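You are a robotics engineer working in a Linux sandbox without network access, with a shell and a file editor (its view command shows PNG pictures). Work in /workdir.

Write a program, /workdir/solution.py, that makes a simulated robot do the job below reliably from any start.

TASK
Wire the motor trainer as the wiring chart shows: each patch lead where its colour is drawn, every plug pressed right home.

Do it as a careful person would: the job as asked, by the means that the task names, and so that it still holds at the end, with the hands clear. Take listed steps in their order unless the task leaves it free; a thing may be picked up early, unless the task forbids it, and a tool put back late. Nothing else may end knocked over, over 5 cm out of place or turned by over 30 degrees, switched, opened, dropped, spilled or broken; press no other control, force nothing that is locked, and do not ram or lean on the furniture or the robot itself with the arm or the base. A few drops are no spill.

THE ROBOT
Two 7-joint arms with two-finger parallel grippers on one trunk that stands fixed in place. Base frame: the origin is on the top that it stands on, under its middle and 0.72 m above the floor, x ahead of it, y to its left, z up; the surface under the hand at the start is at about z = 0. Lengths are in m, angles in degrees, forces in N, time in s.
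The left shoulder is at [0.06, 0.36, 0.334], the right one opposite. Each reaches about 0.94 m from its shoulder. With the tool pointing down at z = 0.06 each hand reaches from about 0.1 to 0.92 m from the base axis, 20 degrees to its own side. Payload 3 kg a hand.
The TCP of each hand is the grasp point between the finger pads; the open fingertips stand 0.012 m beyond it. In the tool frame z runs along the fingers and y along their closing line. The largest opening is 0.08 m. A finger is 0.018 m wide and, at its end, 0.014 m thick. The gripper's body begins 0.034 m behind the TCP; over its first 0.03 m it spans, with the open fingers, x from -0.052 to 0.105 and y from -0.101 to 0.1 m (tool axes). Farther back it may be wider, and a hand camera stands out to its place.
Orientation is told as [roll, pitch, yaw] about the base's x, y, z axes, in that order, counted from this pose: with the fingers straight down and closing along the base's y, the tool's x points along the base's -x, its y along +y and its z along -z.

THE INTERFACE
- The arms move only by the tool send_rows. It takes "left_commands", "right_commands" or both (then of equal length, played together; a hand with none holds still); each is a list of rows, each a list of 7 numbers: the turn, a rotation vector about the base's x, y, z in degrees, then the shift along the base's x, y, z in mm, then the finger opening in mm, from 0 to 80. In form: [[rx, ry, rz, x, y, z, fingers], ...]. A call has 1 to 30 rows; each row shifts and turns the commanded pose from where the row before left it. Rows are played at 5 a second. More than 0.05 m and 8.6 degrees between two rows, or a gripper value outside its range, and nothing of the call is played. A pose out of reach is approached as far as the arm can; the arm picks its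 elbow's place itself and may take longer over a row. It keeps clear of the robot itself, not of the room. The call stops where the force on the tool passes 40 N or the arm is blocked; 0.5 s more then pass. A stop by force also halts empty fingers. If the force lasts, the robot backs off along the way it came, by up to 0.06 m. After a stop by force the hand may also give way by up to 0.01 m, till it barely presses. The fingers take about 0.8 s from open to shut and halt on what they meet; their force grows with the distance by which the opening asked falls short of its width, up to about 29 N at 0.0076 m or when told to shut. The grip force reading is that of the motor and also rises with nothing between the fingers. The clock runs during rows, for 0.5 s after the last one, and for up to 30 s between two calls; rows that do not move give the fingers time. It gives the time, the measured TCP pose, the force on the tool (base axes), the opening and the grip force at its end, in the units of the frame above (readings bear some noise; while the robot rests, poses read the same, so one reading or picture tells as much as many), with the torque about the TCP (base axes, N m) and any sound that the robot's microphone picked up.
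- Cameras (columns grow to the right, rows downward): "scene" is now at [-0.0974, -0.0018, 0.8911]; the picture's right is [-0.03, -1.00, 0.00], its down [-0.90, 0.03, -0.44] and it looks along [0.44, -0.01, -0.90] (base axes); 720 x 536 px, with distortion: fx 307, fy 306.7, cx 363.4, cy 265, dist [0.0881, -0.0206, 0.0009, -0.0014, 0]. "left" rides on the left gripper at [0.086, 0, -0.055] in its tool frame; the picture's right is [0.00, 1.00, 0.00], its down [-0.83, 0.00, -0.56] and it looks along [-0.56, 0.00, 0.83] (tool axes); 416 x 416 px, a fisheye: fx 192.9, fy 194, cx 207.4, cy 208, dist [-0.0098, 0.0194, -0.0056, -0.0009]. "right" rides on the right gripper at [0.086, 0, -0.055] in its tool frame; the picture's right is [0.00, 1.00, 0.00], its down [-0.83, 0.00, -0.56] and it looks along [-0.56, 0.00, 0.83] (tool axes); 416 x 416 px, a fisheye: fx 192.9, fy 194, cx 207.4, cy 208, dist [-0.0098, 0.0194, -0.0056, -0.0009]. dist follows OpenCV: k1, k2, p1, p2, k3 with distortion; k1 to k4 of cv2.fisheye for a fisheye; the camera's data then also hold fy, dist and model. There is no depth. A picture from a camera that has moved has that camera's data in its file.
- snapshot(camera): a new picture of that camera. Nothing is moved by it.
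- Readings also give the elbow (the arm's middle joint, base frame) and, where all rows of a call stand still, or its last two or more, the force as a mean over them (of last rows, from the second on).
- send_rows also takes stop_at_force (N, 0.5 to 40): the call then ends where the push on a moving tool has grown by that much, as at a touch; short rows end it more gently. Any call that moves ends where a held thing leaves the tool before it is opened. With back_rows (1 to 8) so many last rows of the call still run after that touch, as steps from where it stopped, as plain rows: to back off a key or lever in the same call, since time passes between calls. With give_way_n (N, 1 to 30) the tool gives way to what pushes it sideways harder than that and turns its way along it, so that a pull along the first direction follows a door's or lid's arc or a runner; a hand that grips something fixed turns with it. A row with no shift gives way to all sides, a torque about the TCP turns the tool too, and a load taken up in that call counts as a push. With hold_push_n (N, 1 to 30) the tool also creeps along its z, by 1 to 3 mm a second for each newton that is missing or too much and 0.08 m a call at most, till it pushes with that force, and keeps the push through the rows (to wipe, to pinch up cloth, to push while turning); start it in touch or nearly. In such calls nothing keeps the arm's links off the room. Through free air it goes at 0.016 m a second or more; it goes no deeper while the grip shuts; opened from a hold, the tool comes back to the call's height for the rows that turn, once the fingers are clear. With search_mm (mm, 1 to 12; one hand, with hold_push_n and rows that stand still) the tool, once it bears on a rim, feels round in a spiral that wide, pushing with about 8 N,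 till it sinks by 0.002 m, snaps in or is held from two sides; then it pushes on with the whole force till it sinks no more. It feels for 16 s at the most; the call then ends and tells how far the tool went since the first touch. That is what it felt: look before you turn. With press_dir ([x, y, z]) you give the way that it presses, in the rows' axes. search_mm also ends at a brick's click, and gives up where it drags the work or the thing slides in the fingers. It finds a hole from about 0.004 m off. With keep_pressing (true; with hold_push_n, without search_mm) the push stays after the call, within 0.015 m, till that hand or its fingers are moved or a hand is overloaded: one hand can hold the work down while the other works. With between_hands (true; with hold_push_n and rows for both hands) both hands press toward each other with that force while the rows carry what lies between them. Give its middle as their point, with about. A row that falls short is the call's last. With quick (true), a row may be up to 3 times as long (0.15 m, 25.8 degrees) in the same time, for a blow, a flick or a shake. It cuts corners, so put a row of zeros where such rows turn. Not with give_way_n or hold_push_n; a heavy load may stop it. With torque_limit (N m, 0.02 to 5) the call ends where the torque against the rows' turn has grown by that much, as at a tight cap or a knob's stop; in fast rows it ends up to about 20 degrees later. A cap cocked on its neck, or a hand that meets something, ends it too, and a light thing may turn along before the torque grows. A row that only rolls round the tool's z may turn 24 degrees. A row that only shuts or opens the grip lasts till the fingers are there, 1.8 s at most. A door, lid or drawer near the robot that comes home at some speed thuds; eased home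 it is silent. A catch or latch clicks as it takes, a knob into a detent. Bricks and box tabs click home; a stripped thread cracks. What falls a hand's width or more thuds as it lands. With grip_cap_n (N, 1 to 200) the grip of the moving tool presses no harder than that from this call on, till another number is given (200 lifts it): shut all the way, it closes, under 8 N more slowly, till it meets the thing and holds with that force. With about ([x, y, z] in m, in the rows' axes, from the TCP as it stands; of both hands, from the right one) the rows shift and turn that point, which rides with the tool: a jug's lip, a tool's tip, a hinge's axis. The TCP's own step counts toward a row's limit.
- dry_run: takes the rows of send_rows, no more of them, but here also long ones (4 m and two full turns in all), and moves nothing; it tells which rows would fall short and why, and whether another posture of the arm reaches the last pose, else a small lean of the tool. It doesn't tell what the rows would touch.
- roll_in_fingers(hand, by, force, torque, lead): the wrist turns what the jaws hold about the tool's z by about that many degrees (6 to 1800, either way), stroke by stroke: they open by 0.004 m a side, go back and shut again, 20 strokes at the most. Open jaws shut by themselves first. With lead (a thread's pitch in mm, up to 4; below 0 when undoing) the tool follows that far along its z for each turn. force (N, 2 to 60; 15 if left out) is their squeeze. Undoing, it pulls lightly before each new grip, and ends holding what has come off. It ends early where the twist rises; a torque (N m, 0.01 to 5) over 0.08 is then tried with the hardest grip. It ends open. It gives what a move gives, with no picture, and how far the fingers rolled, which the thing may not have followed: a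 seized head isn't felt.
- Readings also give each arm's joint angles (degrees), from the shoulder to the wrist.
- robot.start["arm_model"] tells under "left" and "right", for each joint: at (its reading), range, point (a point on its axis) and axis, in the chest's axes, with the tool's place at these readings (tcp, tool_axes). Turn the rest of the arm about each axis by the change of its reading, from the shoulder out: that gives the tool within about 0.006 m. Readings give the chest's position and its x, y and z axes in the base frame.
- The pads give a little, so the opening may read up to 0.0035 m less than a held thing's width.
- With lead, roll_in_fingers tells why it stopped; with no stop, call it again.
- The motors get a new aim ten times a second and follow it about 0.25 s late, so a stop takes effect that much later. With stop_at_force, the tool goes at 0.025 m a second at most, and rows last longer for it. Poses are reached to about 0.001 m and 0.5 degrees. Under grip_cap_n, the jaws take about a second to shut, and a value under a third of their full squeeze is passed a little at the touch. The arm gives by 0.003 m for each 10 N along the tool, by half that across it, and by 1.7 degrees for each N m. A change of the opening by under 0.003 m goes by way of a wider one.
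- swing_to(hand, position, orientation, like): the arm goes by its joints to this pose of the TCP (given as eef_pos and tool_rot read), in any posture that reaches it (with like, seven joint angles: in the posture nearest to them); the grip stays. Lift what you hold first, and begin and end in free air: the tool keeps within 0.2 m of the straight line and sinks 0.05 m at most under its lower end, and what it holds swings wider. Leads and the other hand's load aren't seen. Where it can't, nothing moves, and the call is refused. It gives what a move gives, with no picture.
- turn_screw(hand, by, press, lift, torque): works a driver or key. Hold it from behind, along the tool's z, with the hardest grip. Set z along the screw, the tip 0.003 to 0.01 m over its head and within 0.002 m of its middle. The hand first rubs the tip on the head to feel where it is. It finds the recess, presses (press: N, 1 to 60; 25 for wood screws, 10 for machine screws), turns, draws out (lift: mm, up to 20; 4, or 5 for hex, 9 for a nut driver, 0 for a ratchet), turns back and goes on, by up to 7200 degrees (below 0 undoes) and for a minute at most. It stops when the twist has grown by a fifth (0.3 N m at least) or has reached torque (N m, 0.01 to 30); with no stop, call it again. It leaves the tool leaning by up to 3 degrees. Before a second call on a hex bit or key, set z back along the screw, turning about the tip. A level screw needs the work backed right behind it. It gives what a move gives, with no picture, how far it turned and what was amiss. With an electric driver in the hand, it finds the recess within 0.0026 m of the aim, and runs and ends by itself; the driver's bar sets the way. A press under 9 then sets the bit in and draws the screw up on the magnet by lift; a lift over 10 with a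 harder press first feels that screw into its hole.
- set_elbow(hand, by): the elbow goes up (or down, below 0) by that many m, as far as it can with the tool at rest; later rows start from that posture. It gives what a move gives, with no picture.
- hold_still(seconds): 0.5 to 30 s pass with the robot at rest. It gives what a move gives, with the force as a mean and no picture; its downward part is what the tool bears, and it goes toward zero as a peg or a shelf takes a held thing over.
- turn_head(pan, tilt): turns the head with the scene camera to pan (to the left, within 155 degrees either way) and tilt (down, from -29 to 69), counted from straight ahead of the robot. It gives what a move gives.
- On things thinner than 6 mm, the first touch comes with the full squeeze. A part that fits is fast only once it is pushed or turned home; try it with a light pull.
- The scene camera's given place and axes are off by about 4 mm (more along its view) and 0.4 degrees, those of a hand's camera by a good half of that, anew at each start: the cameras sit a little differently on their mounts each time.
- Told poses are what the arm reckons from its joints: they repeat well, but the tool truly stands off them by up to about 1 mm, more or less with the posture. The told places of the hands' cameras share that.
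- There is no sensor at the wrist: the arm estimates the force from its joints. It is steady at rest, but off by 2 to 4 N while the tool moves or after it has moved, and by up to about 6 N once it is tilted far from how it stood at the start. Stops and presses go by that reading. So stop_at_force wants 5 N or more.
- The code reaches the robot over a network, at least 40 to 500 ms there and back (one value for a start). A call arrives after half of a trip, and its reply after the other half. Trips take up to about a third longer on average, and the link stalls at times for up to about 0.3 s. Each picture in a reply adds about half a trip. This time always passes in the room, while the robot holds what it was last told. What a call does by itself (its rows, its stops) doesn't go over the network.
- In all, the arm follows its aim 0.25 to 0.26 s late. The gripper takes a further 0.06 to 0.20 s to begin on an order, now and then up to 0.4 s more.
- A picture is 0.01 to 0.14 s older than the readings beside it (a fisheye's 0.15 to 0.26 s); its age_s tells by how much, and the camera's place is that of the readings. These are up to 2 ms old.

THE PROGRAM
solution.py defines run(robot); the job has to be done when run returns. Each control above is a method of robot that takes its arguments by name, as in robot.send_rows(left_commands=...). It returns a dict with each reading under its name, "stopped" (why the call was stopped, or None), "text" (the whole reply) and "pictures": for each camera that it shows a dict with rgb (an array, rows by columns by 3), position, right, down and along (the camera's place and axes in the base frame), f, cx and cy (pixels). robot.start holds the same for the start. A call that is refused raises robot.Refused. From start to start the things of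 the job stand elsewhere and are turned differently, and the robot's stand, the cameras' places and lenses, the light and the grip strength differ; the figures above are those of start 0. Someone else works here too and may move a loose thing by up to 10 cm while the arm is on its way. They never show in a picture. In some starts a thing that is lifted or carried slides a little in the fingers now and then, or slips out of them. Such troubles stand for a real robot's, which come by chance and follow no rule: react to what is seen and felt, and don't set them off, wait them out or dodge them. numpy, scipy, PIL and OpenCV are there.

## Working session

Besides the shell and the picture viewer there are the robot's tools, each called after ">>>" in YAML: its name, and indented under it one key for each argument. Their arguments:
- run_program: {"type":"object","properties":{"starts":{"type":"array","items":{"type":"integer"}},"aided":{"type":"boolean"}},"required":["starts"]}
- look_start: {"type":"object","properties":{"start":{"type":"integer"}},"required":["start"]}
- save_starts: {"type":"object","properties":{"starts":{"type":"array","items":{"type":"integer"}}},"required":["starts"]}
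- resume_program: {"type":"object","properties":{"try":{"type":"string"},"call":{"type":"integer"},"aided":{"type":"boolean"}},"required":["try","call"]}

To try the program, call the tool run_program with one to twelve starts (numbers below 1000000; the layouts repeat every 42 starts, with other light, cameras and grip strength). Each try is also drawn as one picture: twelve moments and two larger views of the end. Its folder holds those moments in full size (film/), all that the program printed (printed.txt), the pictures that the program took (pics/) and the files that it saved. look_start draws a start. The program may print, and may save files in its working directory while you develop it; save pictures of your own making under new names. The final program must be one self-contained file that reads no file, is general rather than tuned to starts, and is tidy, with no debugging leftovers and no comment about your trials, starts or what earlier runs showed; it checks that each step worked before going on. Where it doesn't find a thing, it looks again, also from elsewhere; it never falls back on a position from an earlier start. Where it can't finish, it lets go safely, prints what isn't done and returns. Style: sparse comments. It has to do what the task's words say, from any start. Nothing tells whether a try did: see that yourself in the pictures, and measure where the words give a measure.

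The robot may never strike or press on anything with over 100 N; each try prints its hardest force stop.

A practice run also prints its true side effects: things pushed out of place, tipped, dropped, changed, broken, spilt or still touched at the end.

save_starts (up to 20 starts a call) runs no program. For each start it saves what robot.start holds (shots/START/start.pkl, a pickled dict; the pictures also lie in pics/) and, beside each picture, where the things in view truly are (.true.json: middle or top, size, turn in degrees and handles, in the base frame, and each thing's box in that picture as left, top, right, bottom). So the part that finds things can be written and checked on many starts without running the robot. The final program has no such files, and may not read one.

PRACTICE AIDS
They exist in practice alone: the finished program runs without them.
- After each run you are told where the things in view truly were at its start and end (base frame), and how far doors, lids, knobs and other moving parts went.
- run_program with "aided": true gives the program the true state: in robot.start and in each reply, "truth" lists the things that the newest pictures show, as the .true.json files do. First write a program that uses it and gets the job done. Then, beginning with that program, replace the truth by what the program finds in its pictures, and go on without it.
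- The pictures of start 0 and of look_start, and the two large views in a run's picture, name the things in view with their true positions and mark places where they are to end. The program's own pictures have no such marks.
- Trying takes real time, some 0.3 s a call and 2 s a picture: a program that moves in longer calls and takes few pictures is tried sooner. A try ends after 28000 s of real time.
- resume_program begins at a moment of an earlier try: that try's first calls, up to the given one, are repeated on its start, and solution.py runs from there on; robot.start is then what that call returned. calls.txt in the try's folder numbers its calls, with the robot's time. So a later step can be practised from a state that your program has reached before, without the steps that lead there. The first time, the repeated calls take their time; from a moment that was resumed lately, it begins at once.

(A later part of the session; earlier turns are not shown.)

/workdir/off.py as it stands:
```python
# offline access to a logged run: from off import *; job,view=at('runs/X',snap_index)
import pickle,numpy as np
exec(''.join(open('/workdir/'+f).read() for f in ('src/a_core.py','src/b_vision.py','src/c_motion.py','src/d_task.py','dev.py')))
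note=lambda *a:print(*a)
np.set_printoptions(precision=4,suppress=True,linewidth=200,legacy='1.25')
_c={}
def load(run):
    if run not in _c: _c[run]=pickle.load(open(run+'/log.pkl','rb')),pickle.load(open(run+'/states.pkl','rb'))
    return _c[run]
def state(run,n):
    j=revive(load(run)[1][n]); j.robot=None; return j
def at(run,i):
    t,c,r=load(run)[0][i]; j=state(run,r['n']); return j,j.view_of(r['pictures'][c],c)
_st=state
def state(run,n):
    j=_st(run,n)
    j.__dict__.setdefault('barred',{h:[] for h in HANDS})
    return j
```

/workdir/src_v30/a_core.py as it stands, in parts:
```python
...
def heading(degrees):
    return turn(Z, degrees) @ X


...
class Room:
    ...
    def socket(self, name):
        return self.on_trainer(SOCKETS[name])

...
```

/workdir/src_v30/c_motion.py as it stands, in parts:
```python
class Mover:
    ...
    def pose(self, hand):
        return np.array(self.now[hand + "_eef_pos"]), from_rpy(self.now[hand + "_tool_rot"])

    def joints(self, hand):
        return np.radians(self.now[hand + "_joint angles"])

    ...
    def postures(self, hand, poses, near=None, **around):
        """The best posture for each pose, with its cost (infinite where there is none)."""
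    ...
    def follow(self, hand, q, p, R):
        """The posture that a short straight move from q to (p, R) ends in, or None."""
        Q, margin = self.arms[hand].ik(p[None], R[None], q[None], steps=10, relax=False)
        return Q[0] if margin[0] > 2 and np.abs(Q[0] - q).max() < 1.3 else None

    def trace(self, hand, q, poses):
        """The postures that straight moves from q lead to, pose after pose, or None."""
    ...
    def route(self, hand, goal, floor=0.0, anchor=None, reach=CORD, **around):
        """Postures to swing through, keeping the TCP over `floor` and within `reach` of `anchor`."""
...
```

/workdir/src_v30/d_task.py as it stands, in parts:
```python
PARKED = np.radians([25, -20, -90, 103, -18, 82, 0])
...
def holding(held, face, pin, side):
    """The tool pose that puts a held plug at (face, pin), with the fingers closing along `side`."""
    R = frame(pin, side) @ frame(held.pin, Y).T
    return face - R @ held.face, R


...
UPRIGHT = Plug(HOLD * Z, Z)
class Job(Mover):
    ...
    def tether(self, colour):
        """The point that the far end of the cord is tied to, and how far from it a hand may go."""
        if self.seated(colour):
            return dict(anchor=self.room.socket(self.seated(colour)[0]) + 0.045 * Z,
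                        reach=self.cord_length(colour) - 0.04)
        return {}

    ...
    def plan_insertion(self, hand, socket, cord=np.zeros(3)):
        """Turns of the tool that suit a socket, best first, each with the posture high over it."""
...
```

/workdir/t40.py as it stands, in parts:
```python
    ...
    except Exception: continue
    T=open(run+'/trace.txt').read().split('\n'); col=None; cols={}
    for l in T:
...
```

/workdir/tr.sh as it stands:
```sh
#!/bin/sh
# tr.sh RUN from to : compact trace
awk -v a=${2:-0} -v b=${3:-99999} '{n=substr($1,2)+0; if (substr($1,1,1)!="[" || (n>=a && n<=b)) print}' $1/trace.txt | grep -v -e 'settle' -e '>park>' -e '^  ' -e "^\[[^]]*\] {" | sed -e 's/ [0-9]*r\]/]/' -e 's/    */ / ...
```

View /workdir/v/a.png

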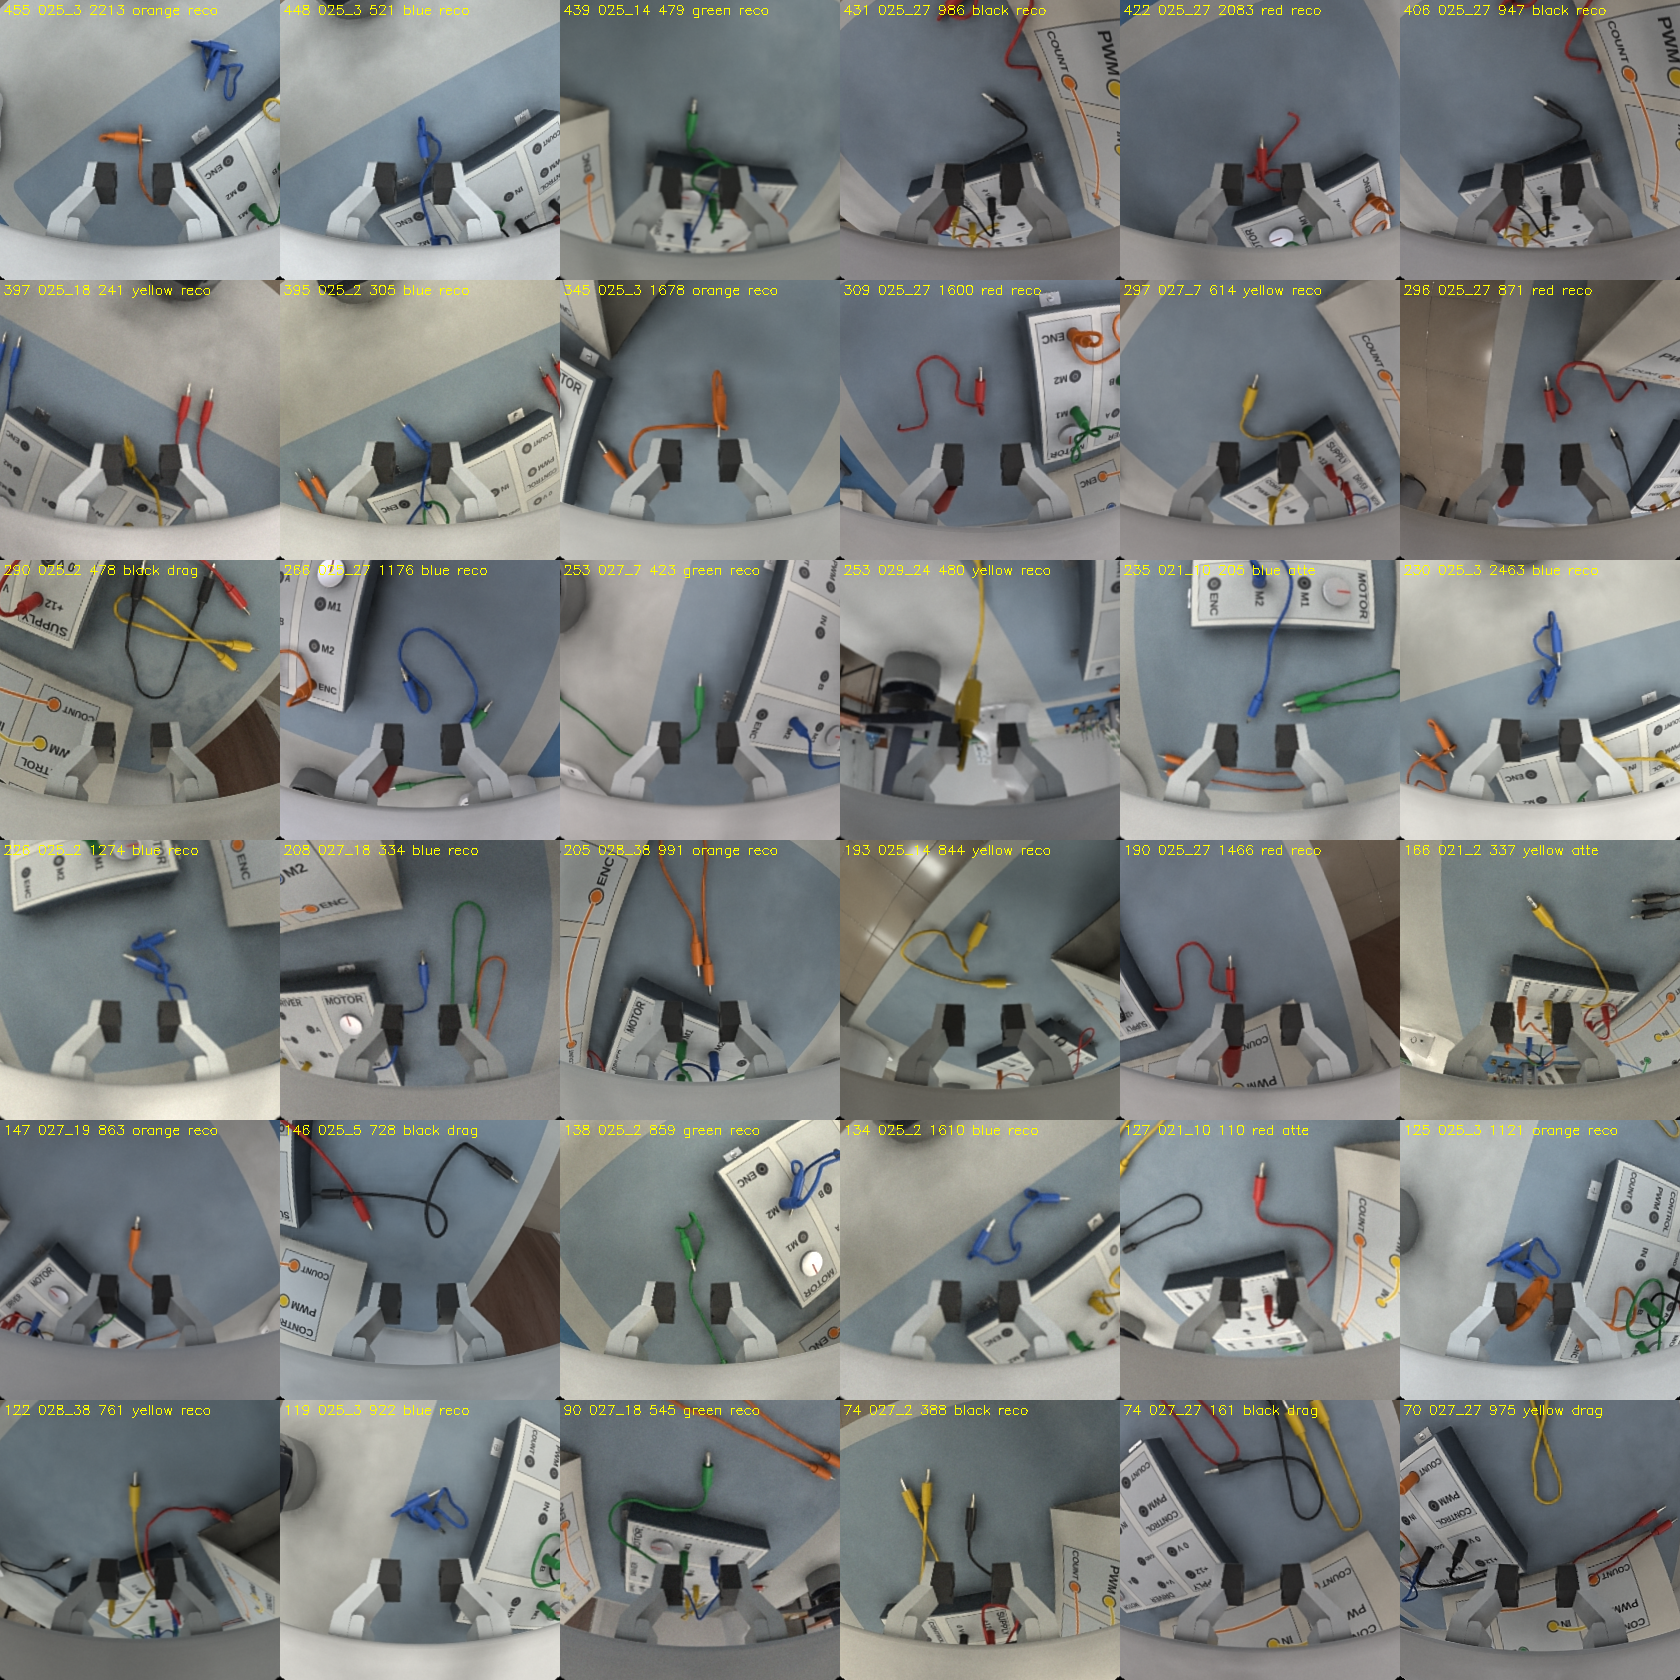

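View /workdir/v/b.png

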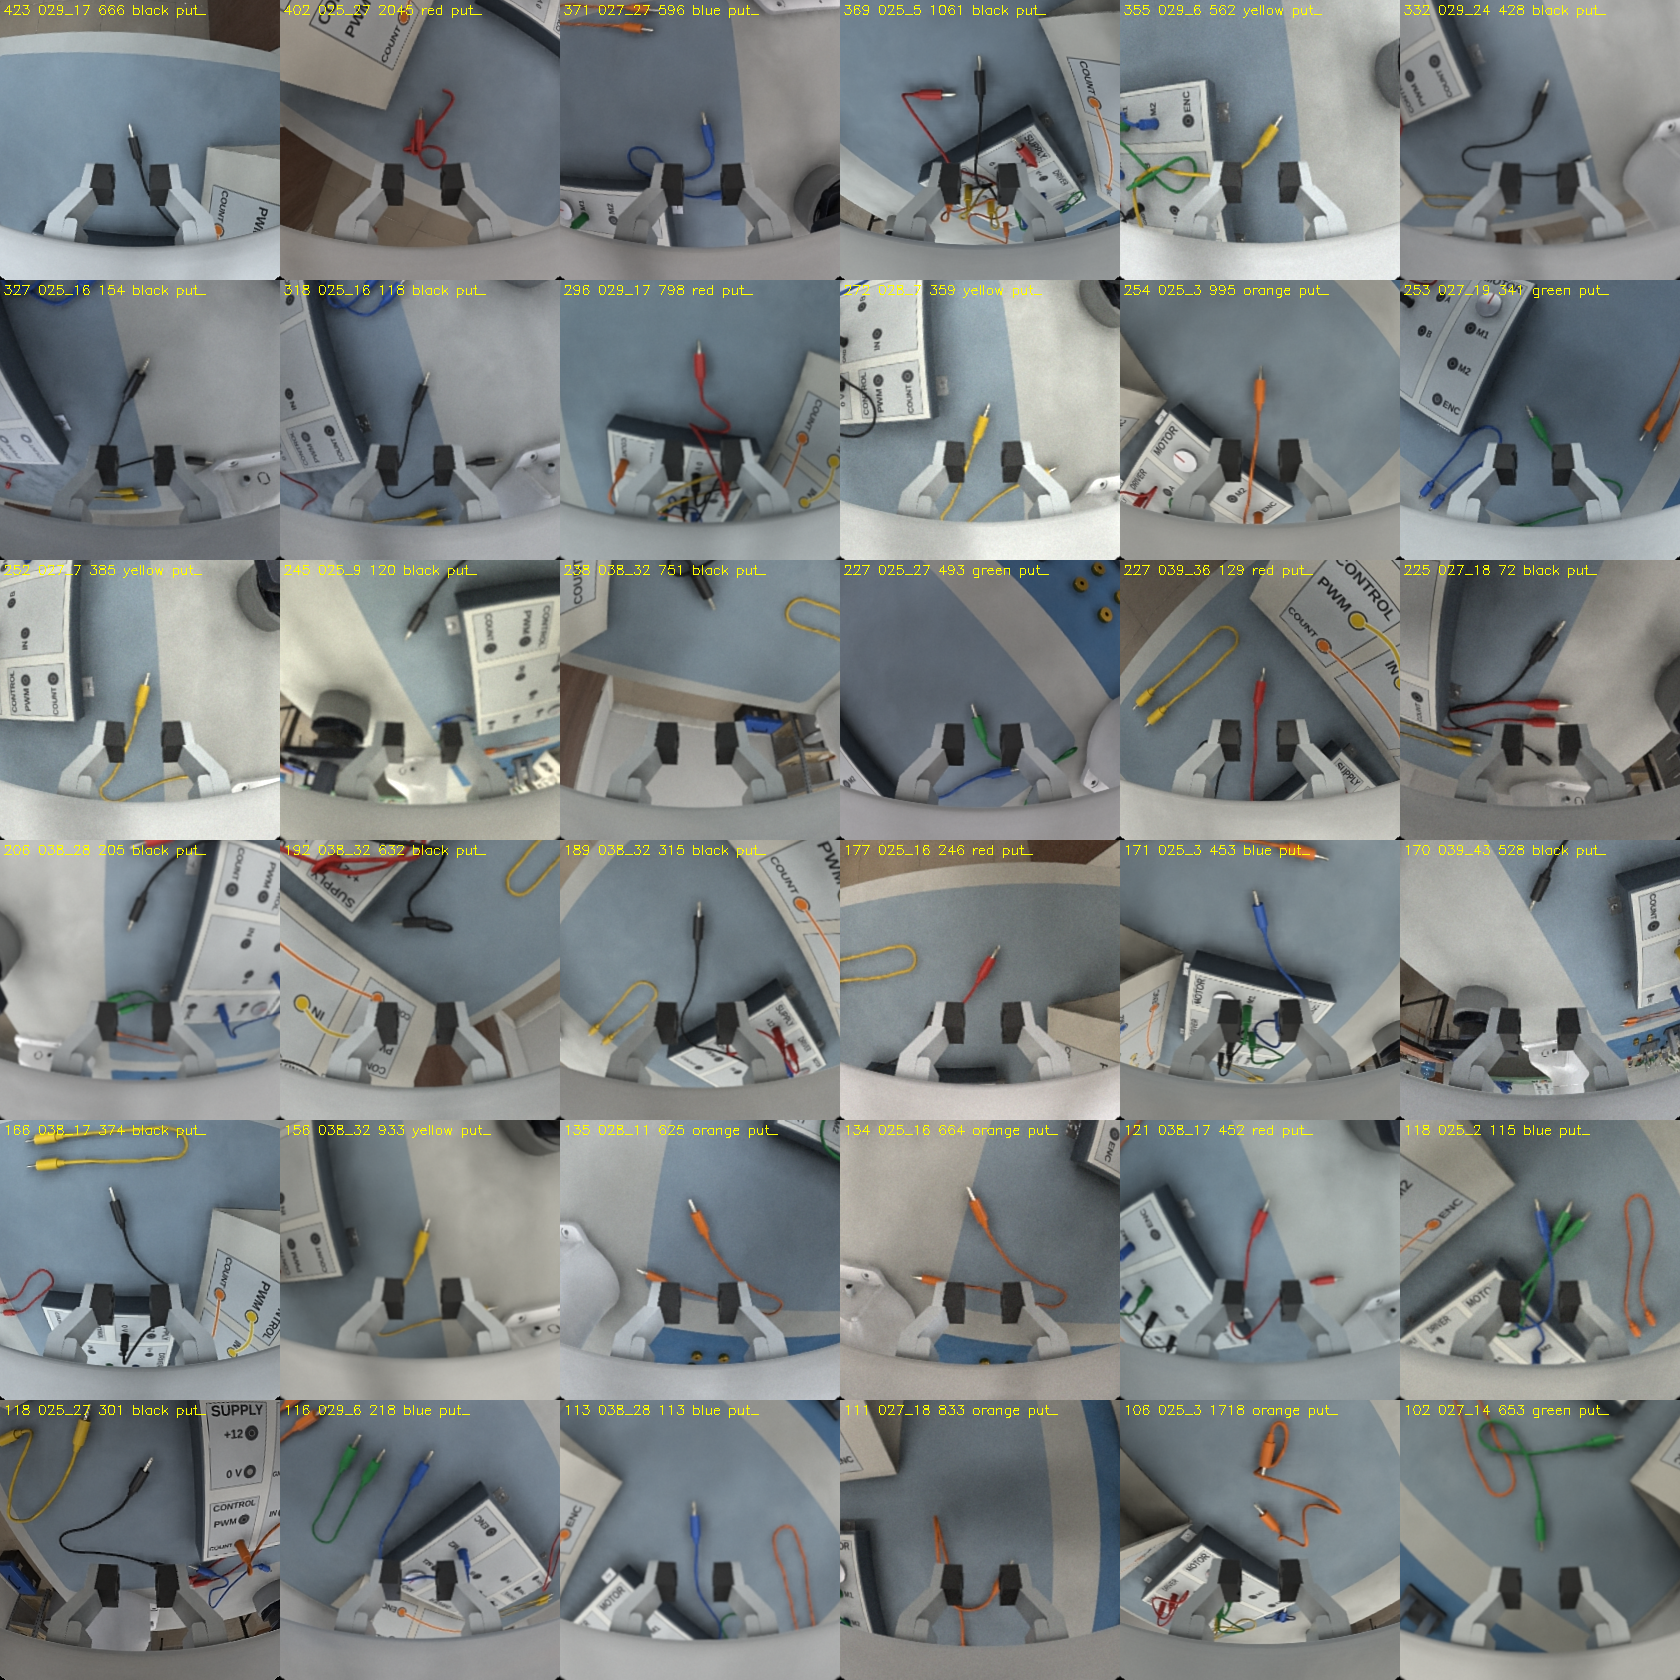

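```bash
cd /workdir; cat > t41.py <<'E'
from off import *
import time
for run,ns in (('runs/039_start37',(480,486,491,501,507)),):
    S=load(run)[1]
    for n in ns:
        if n in S:
            j=state(run,n); print(n,np.degrees(j.joints('right')).round(),np.degrees(j.joints('left')).round())
print(np.degrees(j.arms['right'].limits).T)
for run,n in (('runs/039_start35',788),('runs/039_start50',694)):
    j=state(run,n); h=list(j.held)[0]; print(run,h,j.pose(h)[0],np.degrees(j.joints(h)).round(),j.tether('orange'),j.room.filled)
    for R,q in j.plan_insertion(h,'COUNT'):
        t=time.time(); r=j.route(h,q,floor=0.12,**j.tether('orange')); print(np.degrees(q).round(),r is not None,round(time.time()-t,1))
E
python3 t41.py; sh tr.sh runs/039_start35 772 800 170; sh tr.sh runs/039_start39 440 470 190;  sh tr.sh runs/039_start39 510 535 190
```

```text
480 [ -9.  10.  76. 167. -23.  17.  60.] [ 25. -20. -90. 103. -17.  82.  -0.]
486 [-43.  24. 110. 109.   9. 116.  30.] [ 25. -20. -90. 103. -17.  82.  -0.]
491 [-56.  32. 118. 121.   6. 108.  29.] [ 25. -20. -90. 103. -17.  82.  -0.]
501 [-89.  56. 127. 150. -16.  38. -12.] [ 19.  -7.  10. 110.  46.  89.  10.]
507 [-94.  63. 131. 147. -15.  48. -12.] [ 20.  -5.  15. 114.  46.  80.  54.]
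[[-164.  -99. -164.    6. -164.  -33. -209.]
 [ 164.   99.  164.  174.  164.  179.  119.]]
runs/039_start35 left [ 0.2804 -0.1713  0.1645] [  26.   20.   37.  129. -119.   16.  -82.] {'anchor': array([ 0.2932, -0.0638,  0.08  ]), 'reach': 0.3247755902606424} {'PWM': 'yellow', 'IN': 'yellow', 'M2': 'blue', 'A': 'blue', 'M1': 'green', 'B': 'green', '+12': 'red', 'V+': 'red', '0 V': 'black', 'GND': 'black', 'ENC': 'orange'}
runs/039_start50 left [ 0.4352 -0.1604  0.2264] [  19.   21.   32.  117. -128.   11.  -28.] {'anchor': array([ 0.2932, -0.0643,  0.08  ]), 'reach': 0.3247755902606424} {'0 V': 'black', 'GND': 'black', '+12': 'red', 'V+': 'red', 'M2': 'blue', 'A': 'blue', 'M1': 'green', 'B': 'green', 'PWM': 'yellow', 'IN': 'yellow', 'ENC': 'orange'}
[772 1528s] pick>rise>line r [0.4036, -0.2911, 0.1102] [0, 4, 123] F [0.3, -1.8, 0.5] gap 0.0027 
[773 1531s] hand_over>swing r [0.3508, -0.2863, 0.1246] [18, -15, 125] F [0.1, -0.3, -0.5] gap 0.0027 
[774 1534s] hand_over>swing r [0.3005, -0.1925, 0.1445] [25, -46, 127] F [0.1, -1.3, 0.5] gap 0.0027 
[775 1535s] hand_over>grip l [0.2078, 0.8948, 0.412] [-2, 4, 61] F [1.1, -0.5, -2.2] gap 0.0256 
[776 1537s] hand_over>swing l [0.4138, 0.7196, 0.4143] [25, 4, 0] F [-1.9, -0.4, -1.9] gap 0.0256 
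[777 1540s] hand_over>swing l [0.3403, 0.0966, 0.3047] [-11, 58, -172] F [-1.1, -4.1, -2.0] gap 0.0256 
[778 1543s] hand_over>swing l [0.2466, -0.1486, 0.2158] [-41, 17, 56] F [-0.4, -2.0, -1.6] gap 0.0256 
[780 1544s] snap 109 left hand_over
[780 1544s] in hand [-0.0017  0.0015  0.0399] 0.7185543417867255
[780 1544s] roll -135
[781 1546s] hand_over>line l [0.2615, -0.1598, 0.227] [-16, 39, 101] F [0.2, -0.7, -1.0] gap 0.0256 
[782 1548s] hand_over>line l [0.2715, -0.1662, 0.1955] [-16, 39, 101] F [0.2, -0.8, -0.7] gap 0.0256 
[783 1550s] hand_over>line l [0.2805, -0.1713, 0.1645] [-16, 39, 101] F [-0.5, -0.9, -1.7] gap 0.0256 
[784 1551s] hand_over>grip l [0.2806, -0.1711, 0.1646] [-16, 39, 101] F [0.2, -0.6, -1.1] gap 0.0108 
[785 1552s] hand_over>grip r [0.3003, -0.1925, 0.1444] [25, -46, 127] F [-0.2, 0.2, 0.7] gap 0.0217 
[786 1556s] hand_over>ease>line r [0.3444, -0.2088, 0.1821] [25, -46, 127] F [0.4, 0.3, 0.8] gap 0.0217 
[788 1561s] TROUBLE no room over socket COUNT
[789 1569s] recover>put_down>swing l [0.3932, -0.2377, 0.1204] [0, -30, -58] F [0.2, -0.8, -0.4] gap 0.0108 
[790 1570s] recover>put_down>line l [0.3934, -0.2382, 0.0523] [0, -30, -58] F [0.0, -1.0, -0.9] gap 0.0108 
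[791 1572s] recover>put_down>line l [0.3931, -0.2378, 0.0369] [0, -30, -58] F [0.3, -1.7, -0.8] gap 0.0108 
[792 1573s] recover>put_down>let_go>grip l [0.3931, -0.2378, 0.0369] [0, -30, -58] F [0.3, -1.6, -1.1] gap 0.0199 
[793 1575s] recover>put_down>let_go>ease>line l [0.393, -0.2378, 0.0619] [0, -30, -58] F [0.8, -1.0, -2.0] gap 0.0199 
[794 1579s] recover>put_down>let_go>rise>ease>line l [0.3931, -0.2376, 0.1405] [0, -30, -58] F [-1.0, -1.3, -3.1] gap 0.0199 
[796 1580s] snap 110 left recover>put_down>let_go
[797 1583s] recover>withdraw>ease>line l [0.3798, -0.2164, 0.183] [0, -30, -58] F [0.9, -2.4, -1.8] gap 0.0199 
[798 1588s] recover>withdraw>rise>ease>line l [0.3799, -0.2169, 0.2998] [0, -30, -58] F [0.6, -2.1, -0.8] gap 0.0199 
[799 1590s] recover>withdraw>grip l [0.3797, -0.217, 0.2999] [0, -30, -58] F [0.1, -1.7, -0.8] gap 0.0787 
[440 923s] hand_over>line r [0.4318, -0.1876, 0.2389] [-34, 55, -87] F [-2.3, 0.5, -2.9] gap 0.0264 
[441 924s] hand_over>line r [0.4151, -0.1761, 0.2137] [-34, 55, -87] F [-3.5, 0.4, -1.1] gap 0.0264 
[442 926s] hand_over>line r [0.3969, -0.1638, 0.1881] [-34, 55, -87] F [-2.4, 1.2, 0.0] gap 0.0264 
[443 928s] hand_over>grip r [0.3974, -0.1639, 0.1882] [-34, 55, -87] F [4.4, -3.2, 0.5] gap 0.0114 
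[444 930s] hand_over>grip l [0.374, -0.1421, 0.1777] [-26, 36, 128] F [-3.0, -1.0, 0.5] gap 0.0225 
[445 933s] hand_over>ease>line l [0.3331, -0.1328, 0.2207] [-26, 36, 128] F [-0.6, -0.5, -1.0] gap 0.0225 
[448 940s] REFUSED swing_to insert>draw_in>swing it found no way there; nothing moved {'hand': 'right', 'position': [0.21557350891835897, -0.27186989769678044, 0.14499888033483543], 'orienta
[449 945s] insert>draw_in>swing>line r [0.3296, -0.1822, 0.1552] [10, 62, -20] F [-2.6, 2.0, -0.5] gap 0.0111 
[450 947s] insert>draw_in>swing>line r [0.2744, -0.2011, 0.1424] [51, 46, 42] F [-3.0, 1.2, -1.6] gap 0.0108 
[451 949s] insert>draw_in>swing>line r [0.2365, -0.2218, 0.1398] [61, 17, 76] F [-1.9, 1.9, -0.8] gap 0.0108 
[452 952s] insert>draw_in>swing>line r [0.2169, -0.2453, 0.1419] [57, -12, 106] F [-3.4, 0.0, -2.0] gap 0.0108 
[453 954s] insert>draw_in>swing>line r [0.2148, -0.272, 0.1452] [41, -32, 145] F [-4.2, 1.2, -1.6] gap 0.0108 
[453 954s] REFUSED swing_to insert>draw_in>swing it found no way there; nothing moved {'hand': 'right', 'position': [0.29398602897685994, -0.14424462546001016, 0.13599999999999807], 'orienta
[454 956s] insert>draw_in>swing>line r [0.2011, -0.3141, 0.1053] [44, -43, 163] F [-3.3, 1.0, -0.7] gap 0.0108 
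[455 958s] insert>draw_in>swing>line r [0.1874, -0.3163, 0.0707] [26, -55, -164] F [-2.4, 0.1, -0.4] gap 0.0108 
[456 959s] insert>draw_in>swing>line r [0.1874, -0.2739, 0.0511] [-6, -47, -121] F [-0.5, -0.7, -1.2] gap 0.0108 
[457 961s] insert>draw_in>swing>line r [0.2204, -0.2045, 0.0652] [-13, -24, -100] F [-2.6, -2.3, -1.1] gap 0.0108 
[458 966s] insert>draw_in>swing>line r [0.2938, -0.1444, 0.1361] [0, 0, -90] F [-3.9, -0.5, -0.6] gap 0.0108 
[459 970s] insert>draw_in>line r [0.2902, 0.0104, 0.1138] [-1, -10, -91] F [-2.4, -10.3, -2.2] gap 0.0108 the force on the tool passed its limit at 44 N (the readin
[459 970s] TROUBLE the right arm did not get where it was sent
[460 975s] recover>put_down>swing r [0.2534, 0.0424, 0.1188] [-11, -20, -137] F [-3.6, -1.0, -2.0] gap 0.0108 
[461 978s] recover>put_down>swing r [0.1922, 0.0153, 0.1193] [0, -30, 116] F [-1.9, 0.9, -1.2] gap 0.0108 
[462 980s] recover>put_down>line r [0.1925, 0.0149, 0.0513] [0, -30, 116] F [-3.4, -0.6, 0.3] gap 0.0108 
[463 982s] recover>put_down>line r [0.1925, 0.0148, 0.0362] [0, -30, 116] F [-1.1, 1.3, 0.0] gap 0.0108 
[464 983s] recover>put_down>let_go>grip r [0.1926, 0.0148, 0.0363] [0, -30, 116] F [-1.3, 1.3, -0.2] gap 0.0198 
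[465 985s] recover>put_down>let_go>ease>line r [0.1923, 0.015, 0.0613] [0, -30, 116] F [-2.1, 0.5, -2.3] gap 0.0198 
[466 989s] recover>put_down>let_go>rise>ease>line r [0.1923, 0.0146, 0.1405] [0, -30, 116] F [-3.2, 0.4, -1.9] gap 0.0198 
[468 990s] snap 64 right recover>put_down>let_go
[469 994s] recover>withdraw>ease>line r [0.203, -0.0077, 0.1839] [0, -30, 116] F [-3.9, 0.4, -2.3] gap 0.0198 
[470 999s] recover>withdraw>rise>ease>line r [0.2031, -0.008, 0.3001] [0, -30, 116] F [-2.3, 0.8, -2.7] gap 0.0198 
[510 1072s] hand_over>ease>line l [0.3132, -0.0319, 0.2545] [18, -26, -56] F [-1.0, -1.9, -2.4] gap 0.0225 
[513 1081s] REFUSED swing_to insert>draw_in>swing it found no way there; nothing moved {'hand': 'right', 'position': [0.2834555415739378, -0.1291226817433549, 0.2287050470586563], 'orientati
[514 1084s] insert>draw_in>swing>line r [0.325, -0.0711, 0.1925] [17, 46, -19] F [-2.5, 1.4, -1.1] gap 0.0114 
[515 1086s] insert>draw_in>swing>line r [0.2939, -0.0813, 0.1797] [36, 36, 30] F [-2.5, 2.1, -1.0] gap 0.0114 
[516 1088s] insert>draw_in>swing>line r [0.2724, -0.0957, 0.1808] [49, 19, 70] F [-2.2, 2.4, -2.1] gap 0.0114 
[517 1090s] insert>draw_in>swing>line r [0.2682, -0.1121, 0.1976] [51, -4, 104] F [-3.9, 2.7, -2.0] gap 0.0114 
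[518 1092s] insert>draw_in>swing>line r [0.2832, -0.1289, 0.2285] [42, -24, 140] F [-2.1, 0.3, -2.0] gap 0.0111 
[518 1092s] REFUSED swing_to insert>draw_in>swing it found no way there; nothing moved {'hand': 'right', 'position': [0.29399188953744404, -0.1442401340780468, 0.135999999999998], 'orientati
[519 1095s] insert>draw_in>swing>line r [0.282, -0.2064, 0.1432] [50, -28, 153] F [-3.4, 0.5, -0.8] gap 0.0111 
[520 1096s] insert>draw_in>swing>line r [0.2602, -0.2478, 0.0864] [44, -42, 174] F [-3.8, 1.4, -1.5] gap 0.0111 
[521 1098s] insert>draw_in>swing>line r [0.241, -0.2373, 0.0566] [16, -46, -149] F [-2.5, -0.1, -0.8] gap 0.0111 
[522 1100s] insert>draw_in>swing>line r [0.2506, -0.1899, 0.0679] [-4, -29, -122] F [6.2, 1.0, -10.8] gap 0.0111 
[523 1102s] insert>draw_in>swing>line r [0.2781, -0.1653, 0.0995] [0, -16, -115] F [-0.8, -1.4, -2.6] gap 0.0111 heard: pop the force on the tool passed its limit at 44 N (the reading
[523 1102s] TROUBLE the right arm did not get where it was sent
[524 1105s] recover>put_down>swing r [0.3192, -0.1368, 0.1344] [-2, -8, -148] F [-3.4, 0.8, -2.8] gap 0.0111 
[524 1105s] REFUSED swing_to recover>put_down>swing it found no way there; nothing moved {'hand': 'right', 'position': [0.4407717616201377, -0.2722240404902134, 0.12000407997595458], 'orient
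[525 1108s] recover>put_down>swing>line r [0.3701, -0.1008, 0.1387] [-11, -6, 164] F [-4.6, 0.0, -2.1] gap 0.0111 
[526 1111s] recover>put_down>swing>line r [0.4249, -0.1066, 0.136] [-14, -12, 114] F [-10.8, 4.2, -3.7] gap 0.0111 
[527 1113s] recover>put_down>swing>line r [0.4296, -0.115, 0.1236] [-11, -17, 89] F [-9.9, 6.0, -4.3] gap 0.0111 the force on the tool passed its limit at 40 N (the reading
[527 1113s] TROUBLE the right arm did not get where it was sent
[528 1115s] recover>withdraw>grip r [0.4265, -0.1132, 0.1218] [-11, -17, 89] F [-8.3, 6.8, -3.5] gap 0.0183 
[529 1117s] recover>withdraw>ease>line r [0.4213, -0.1133, 0.1323] [-10, -17, 90] F [-9.3, 7.5, -4.6] gap 0.0183 the force on the tool changed by as much as was asked; the 
[530 1119s] recover>withdraw>ease r [0.4239, -0.1116, 0.1247] [-11, -17, 90] F [-5.5, 3.6, -1.6] gap 0.0186 
[531 1120s] recover>withdraw>ease>line r [0.4223, -0.1129, 0.1293] [-10, -17, 90] F [-8.0, 4.8, -3.3] gap 0.0183 the force on the tool changed by as much as was asked; the 
[532 1122s] recover>withdraw>ease r [0.4268, -0.1142, 0.1236] [-10, -17, 90] F [-10.1, 7.8, -2.7] gap 0.018 
[533 1125s] recover>withdraw>ease r [0.4303, -0.1164, 0.1257] [12, -16, 16] F [-2.6, 2.5, -1.3] gap 0.0192 
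[534 1128s] recover>withdraw>ease>line r [0.419, -0.1288, 0.1698] [12, -16, 16] F [-2.9, 0.9, -2.5] gap 0.0189 
[535 1134s] recover>withdraw>rise>ease>line r [0.4191, -0.1292, 0.2994] [12, -16, 16] F [-3.1, 0.7, -1.2] gap 0.0189 
```

```bash
cd /workdir; cat > t42.py <<'E'
from off import *
import time,re
for run,n in (('runs/039_start35',788),('runs/039_start50',694)):
    j=state(run,n); h=list(j.held)[0]; socket='COUNT'
    poses = [holding(UPRIGHT, j.room.socket(socket), -Z, heading(yaw)) for yaw in range(0, 360, 15)]
    for near in (None,PARKED):
        Q,cost=j.postures(h,poses,near,gap=0.02,other=PARKED,skip=socket)
        print(run,near is None,np.isfinite(cost).sum())
        for i in np.argsort(cost)[:min(np.isfinite(cost).sum(),12)]:
            f=j.follow(h,Q[i],poses[i][0]+0.08*Z,poses[i][1])
            print('  ',i*15,round(cost[i],2),np.degrees(Q[i]).round(),None if f is None else np.degrees(f).round())
run='runs/039_start39'
for l in open(run+'/trace.txt'):
    if 'REFUSED' in l:
        n=int(l[1:].split()[0]); j=state(run,n); k=eval(l[l.index('{'):]); print(n,np.degrees(j.joints(k['hand'])).round(),'->',np.round(k['like']))
E
python3 t42.py; grep -c REFUSED runs/03[89]*/trace.txt
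```

```text
runs/039_start35 True 23
   285 1.0 [ -4.  14.  41. 161. -47.  13. -83.] None
   255 1.02 [  -4.   14.   41.  161.  -47.   13. -113.] None
   270 1.03 [ -4.  14.  41. 161. -47.  13. -98.] None
   240 1.03 [  -4.   14.   41.  161.  -47.   13. -128.] None
   225 1.05 [  -4.   14.   41.  161.  -47.   13. -143.] None
   315 1.08 [ -4.  14.  41. 161. -47.  13. -53.] None
   300 1.08 [ -4.  14.  41. 161. -47.  13. -68.] None
   330 1.13 [ -4.  14.  41. 161. -47.  13. -38.] None
   45 1.17 [ -4.  14.  41. 161. -47.  13.  37.] None
   210 1.17 [  -4.   14.   41.  161.  -47.   13. -158.] None
   60 1.2 [ -4.  14.  41. 161. -47.  13.  52.] None
   75 1.23 [ -4.  14.  41. 161. -47.  13.  67.] None
runs/039_start35 False 23
   45 1.17 [ 33.   9.  12. 163. -14.   8.  14.] [ 25. -11.  27. 165.  11.  25.  -4.]
   60 1.17 [ 33.   9.  12. 163. -14.   8.  29.] [ 25. -11.  27. 165.  11.  25.  11.]
   75 1.18 [ 33.   9.  12. 163. -14.   8.  44.] [ 25. -11.  27. 165.  11.  25.  26.]
   90 1.19 [ 33.   9.  12. 163. -14.   8.  59.] [ 25. -11.  27. 165.  11.  25.  41.]
   105 1.21 [ 33.   9.  12. 163. -14.   8.  74.] [ 25. -11.  27. 165.  11.  25.  56.]
   285 1.26 [  33.    9.   12.  163.  -14.    8. -106.] [  25.  -11.   27.  165.   11.   25. -124.]
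   30 1.26 [ 33.   9.  12. 163. -14.   8.  -1.] [ 25. -11.  27. 165.  11.  25. -19.]
   315 1.27 [ 33.   9.  12. 163. -14.   8. -76.] [ 25. -11.  27. 165.  11.  25. -94.]
   330 1.29 [ 33.   9.  12. 163. -14.   8. -61.] [ 25. -11.  27. 165.  11.  25. -79.]
   270 1.3 [  33.    9.   12.  163.  -14.    8. -121.] [  25.  -11.   27.  165.   11.   25. -139.]
   120 1.31 [ 33.   9.  12. 163. -14.   8.  89.] [ 25. -11.  27. 165.  11.  25.  71.]
   255 1.31 [  33.    9.   12.  163.  -14.    8. -136.] [  25.  -11.   27.  165.   11.   25. -154.]
runs/039_start50 True 23
   285 1.06 [ -4.  14.  41. 160. -47.  13. -83.] None
   45 1.07 [ -4.  14.  41. 160. -47.  13.  37.] None
   315 1.08 [ -4.  14.  41. 160. -47.  13. -53.] None
   60 1.1 [ -4.  14.  41. 160. -47.  13.  52.] None
   270 1.1 [ -4.  14.  41. 160. -47.  13. -98.] None
   255 1.1 [  -4.   14.   41.  160.  -47.   13. -113.] None
   300 1.11 [ -4.  14.  41. 160. -47.  13. -68.] None
   330 1.12 [ -4.  14.  41. 160. -47.  13. -38.] None
   75 1.12 [ -4.  14.  41. 160. -47.  13.  67.] None
   240 1.13 [  -4.   14.   41.  160.  -47.   13. -128.] None
   30 1.15 [ -4.  14.  41. 160. -47.  13.  22.] None
   90 1.15 [ -4.  14.  41. 160. -47.  13.  82.] None
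runs/039_start50 False 23
   45 1.15 [ 33.   9.  12. 163. -14.   8.  14.] [ 25. -11.  27. 165.  11.  25.  -4.]
   60 1.16 [ 33.   9.  12. 163. -14.   8.  29.] [ 25. -11.  27. 165.  11.  25.  11.]
   75 1.17 [ 33.   9.  12. 163. -14.   8.  44.] [ 25. -11.  27. 165.  11.  25.  26.]
   90 1.18 [ 33.   9.  12. 163. -14.   8.  59.] [ 25. -11.  27. 165.  11.  25.  41.]
   105 1.2 [ 33.   9.  12. 163. -14.   8.  74.] [ 25. -11.  27. 165.  11.  25.  56.]
   285 1.24 [  33.    9.   12.  163.  -14.    8. -106.] [  25.  -11.   27.  165.   11.   25. -124.]
   30 1.25 [ 33.   9.  12. 163. -14.   8.  -1.] [ 25. -11.  27. 165.  11.  25. -19.]
   315 1.26 [ 33.   9.  12. 163. -14.   8. -76.] [ 25. -11.  27. 165.  11.  25. -94.]
   330 1.28 [ 33.   9.  12. 163. -14.   8. -61.] [ 25. -11.  27. 165.  11.  25. -79.]
   270 1.29 [  33.    9.   12.  163.  -14.    8. -121.] [  25.  -11.   27.  165.   11.   25. -139.]
   120 1.29 [ 33.   9.  12. 163. -14.   8.  89.] [ 25. -11.  27. 165.  11.  25.  71.]
   255 1.29 [  33.    9.   12.  163.  -14.    8. -136.] [  25.  -11.   27.  165.   11.   25. -154.]
448 [ 12.   9.  -3. 138.  48.  82.  48.] -> [ -86.   20.  107.  162.  -13.   77. -117.]
453 [  15.   -7.   12.  162.    4.   75. -134.] -> [ -71.   54.   97.  164.  -72.   57. -180.]
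513 [ 32.  -6.  -5. 150.  64.  60.  52.] -> [ -52.   15.   92.  137.    1.   89. -103.]
518 [  34.   -0.    5.  136.   10.   91. -114.] -> [ -71.   54.   97.  164.  -72.   57. -165.]
524 [  26.   -8.   15.  162.    9.   34. -179.] -> [ 51.  20. -12. 142. 117. -29. -38.]
runs/038_start17/trace.txt:4
runs/038_start28/trace.txt:0
runs/038_start29/trace.txt:0
runs/038_start31/trace.txt:0
runs/038_start32/trace.txt:0
runs/038_start33/trace.txt:0
runs/039_start34/trace.txt:0
runs/039_start35/trace.txt:0
runs/039_start36/trace.txt:0
runs/039_start37/trace.txt:3
runs/039_start39/trace.txt:5
runs/039_start43/trace.txt:0
runs/039_start50/trace.txt:2
```

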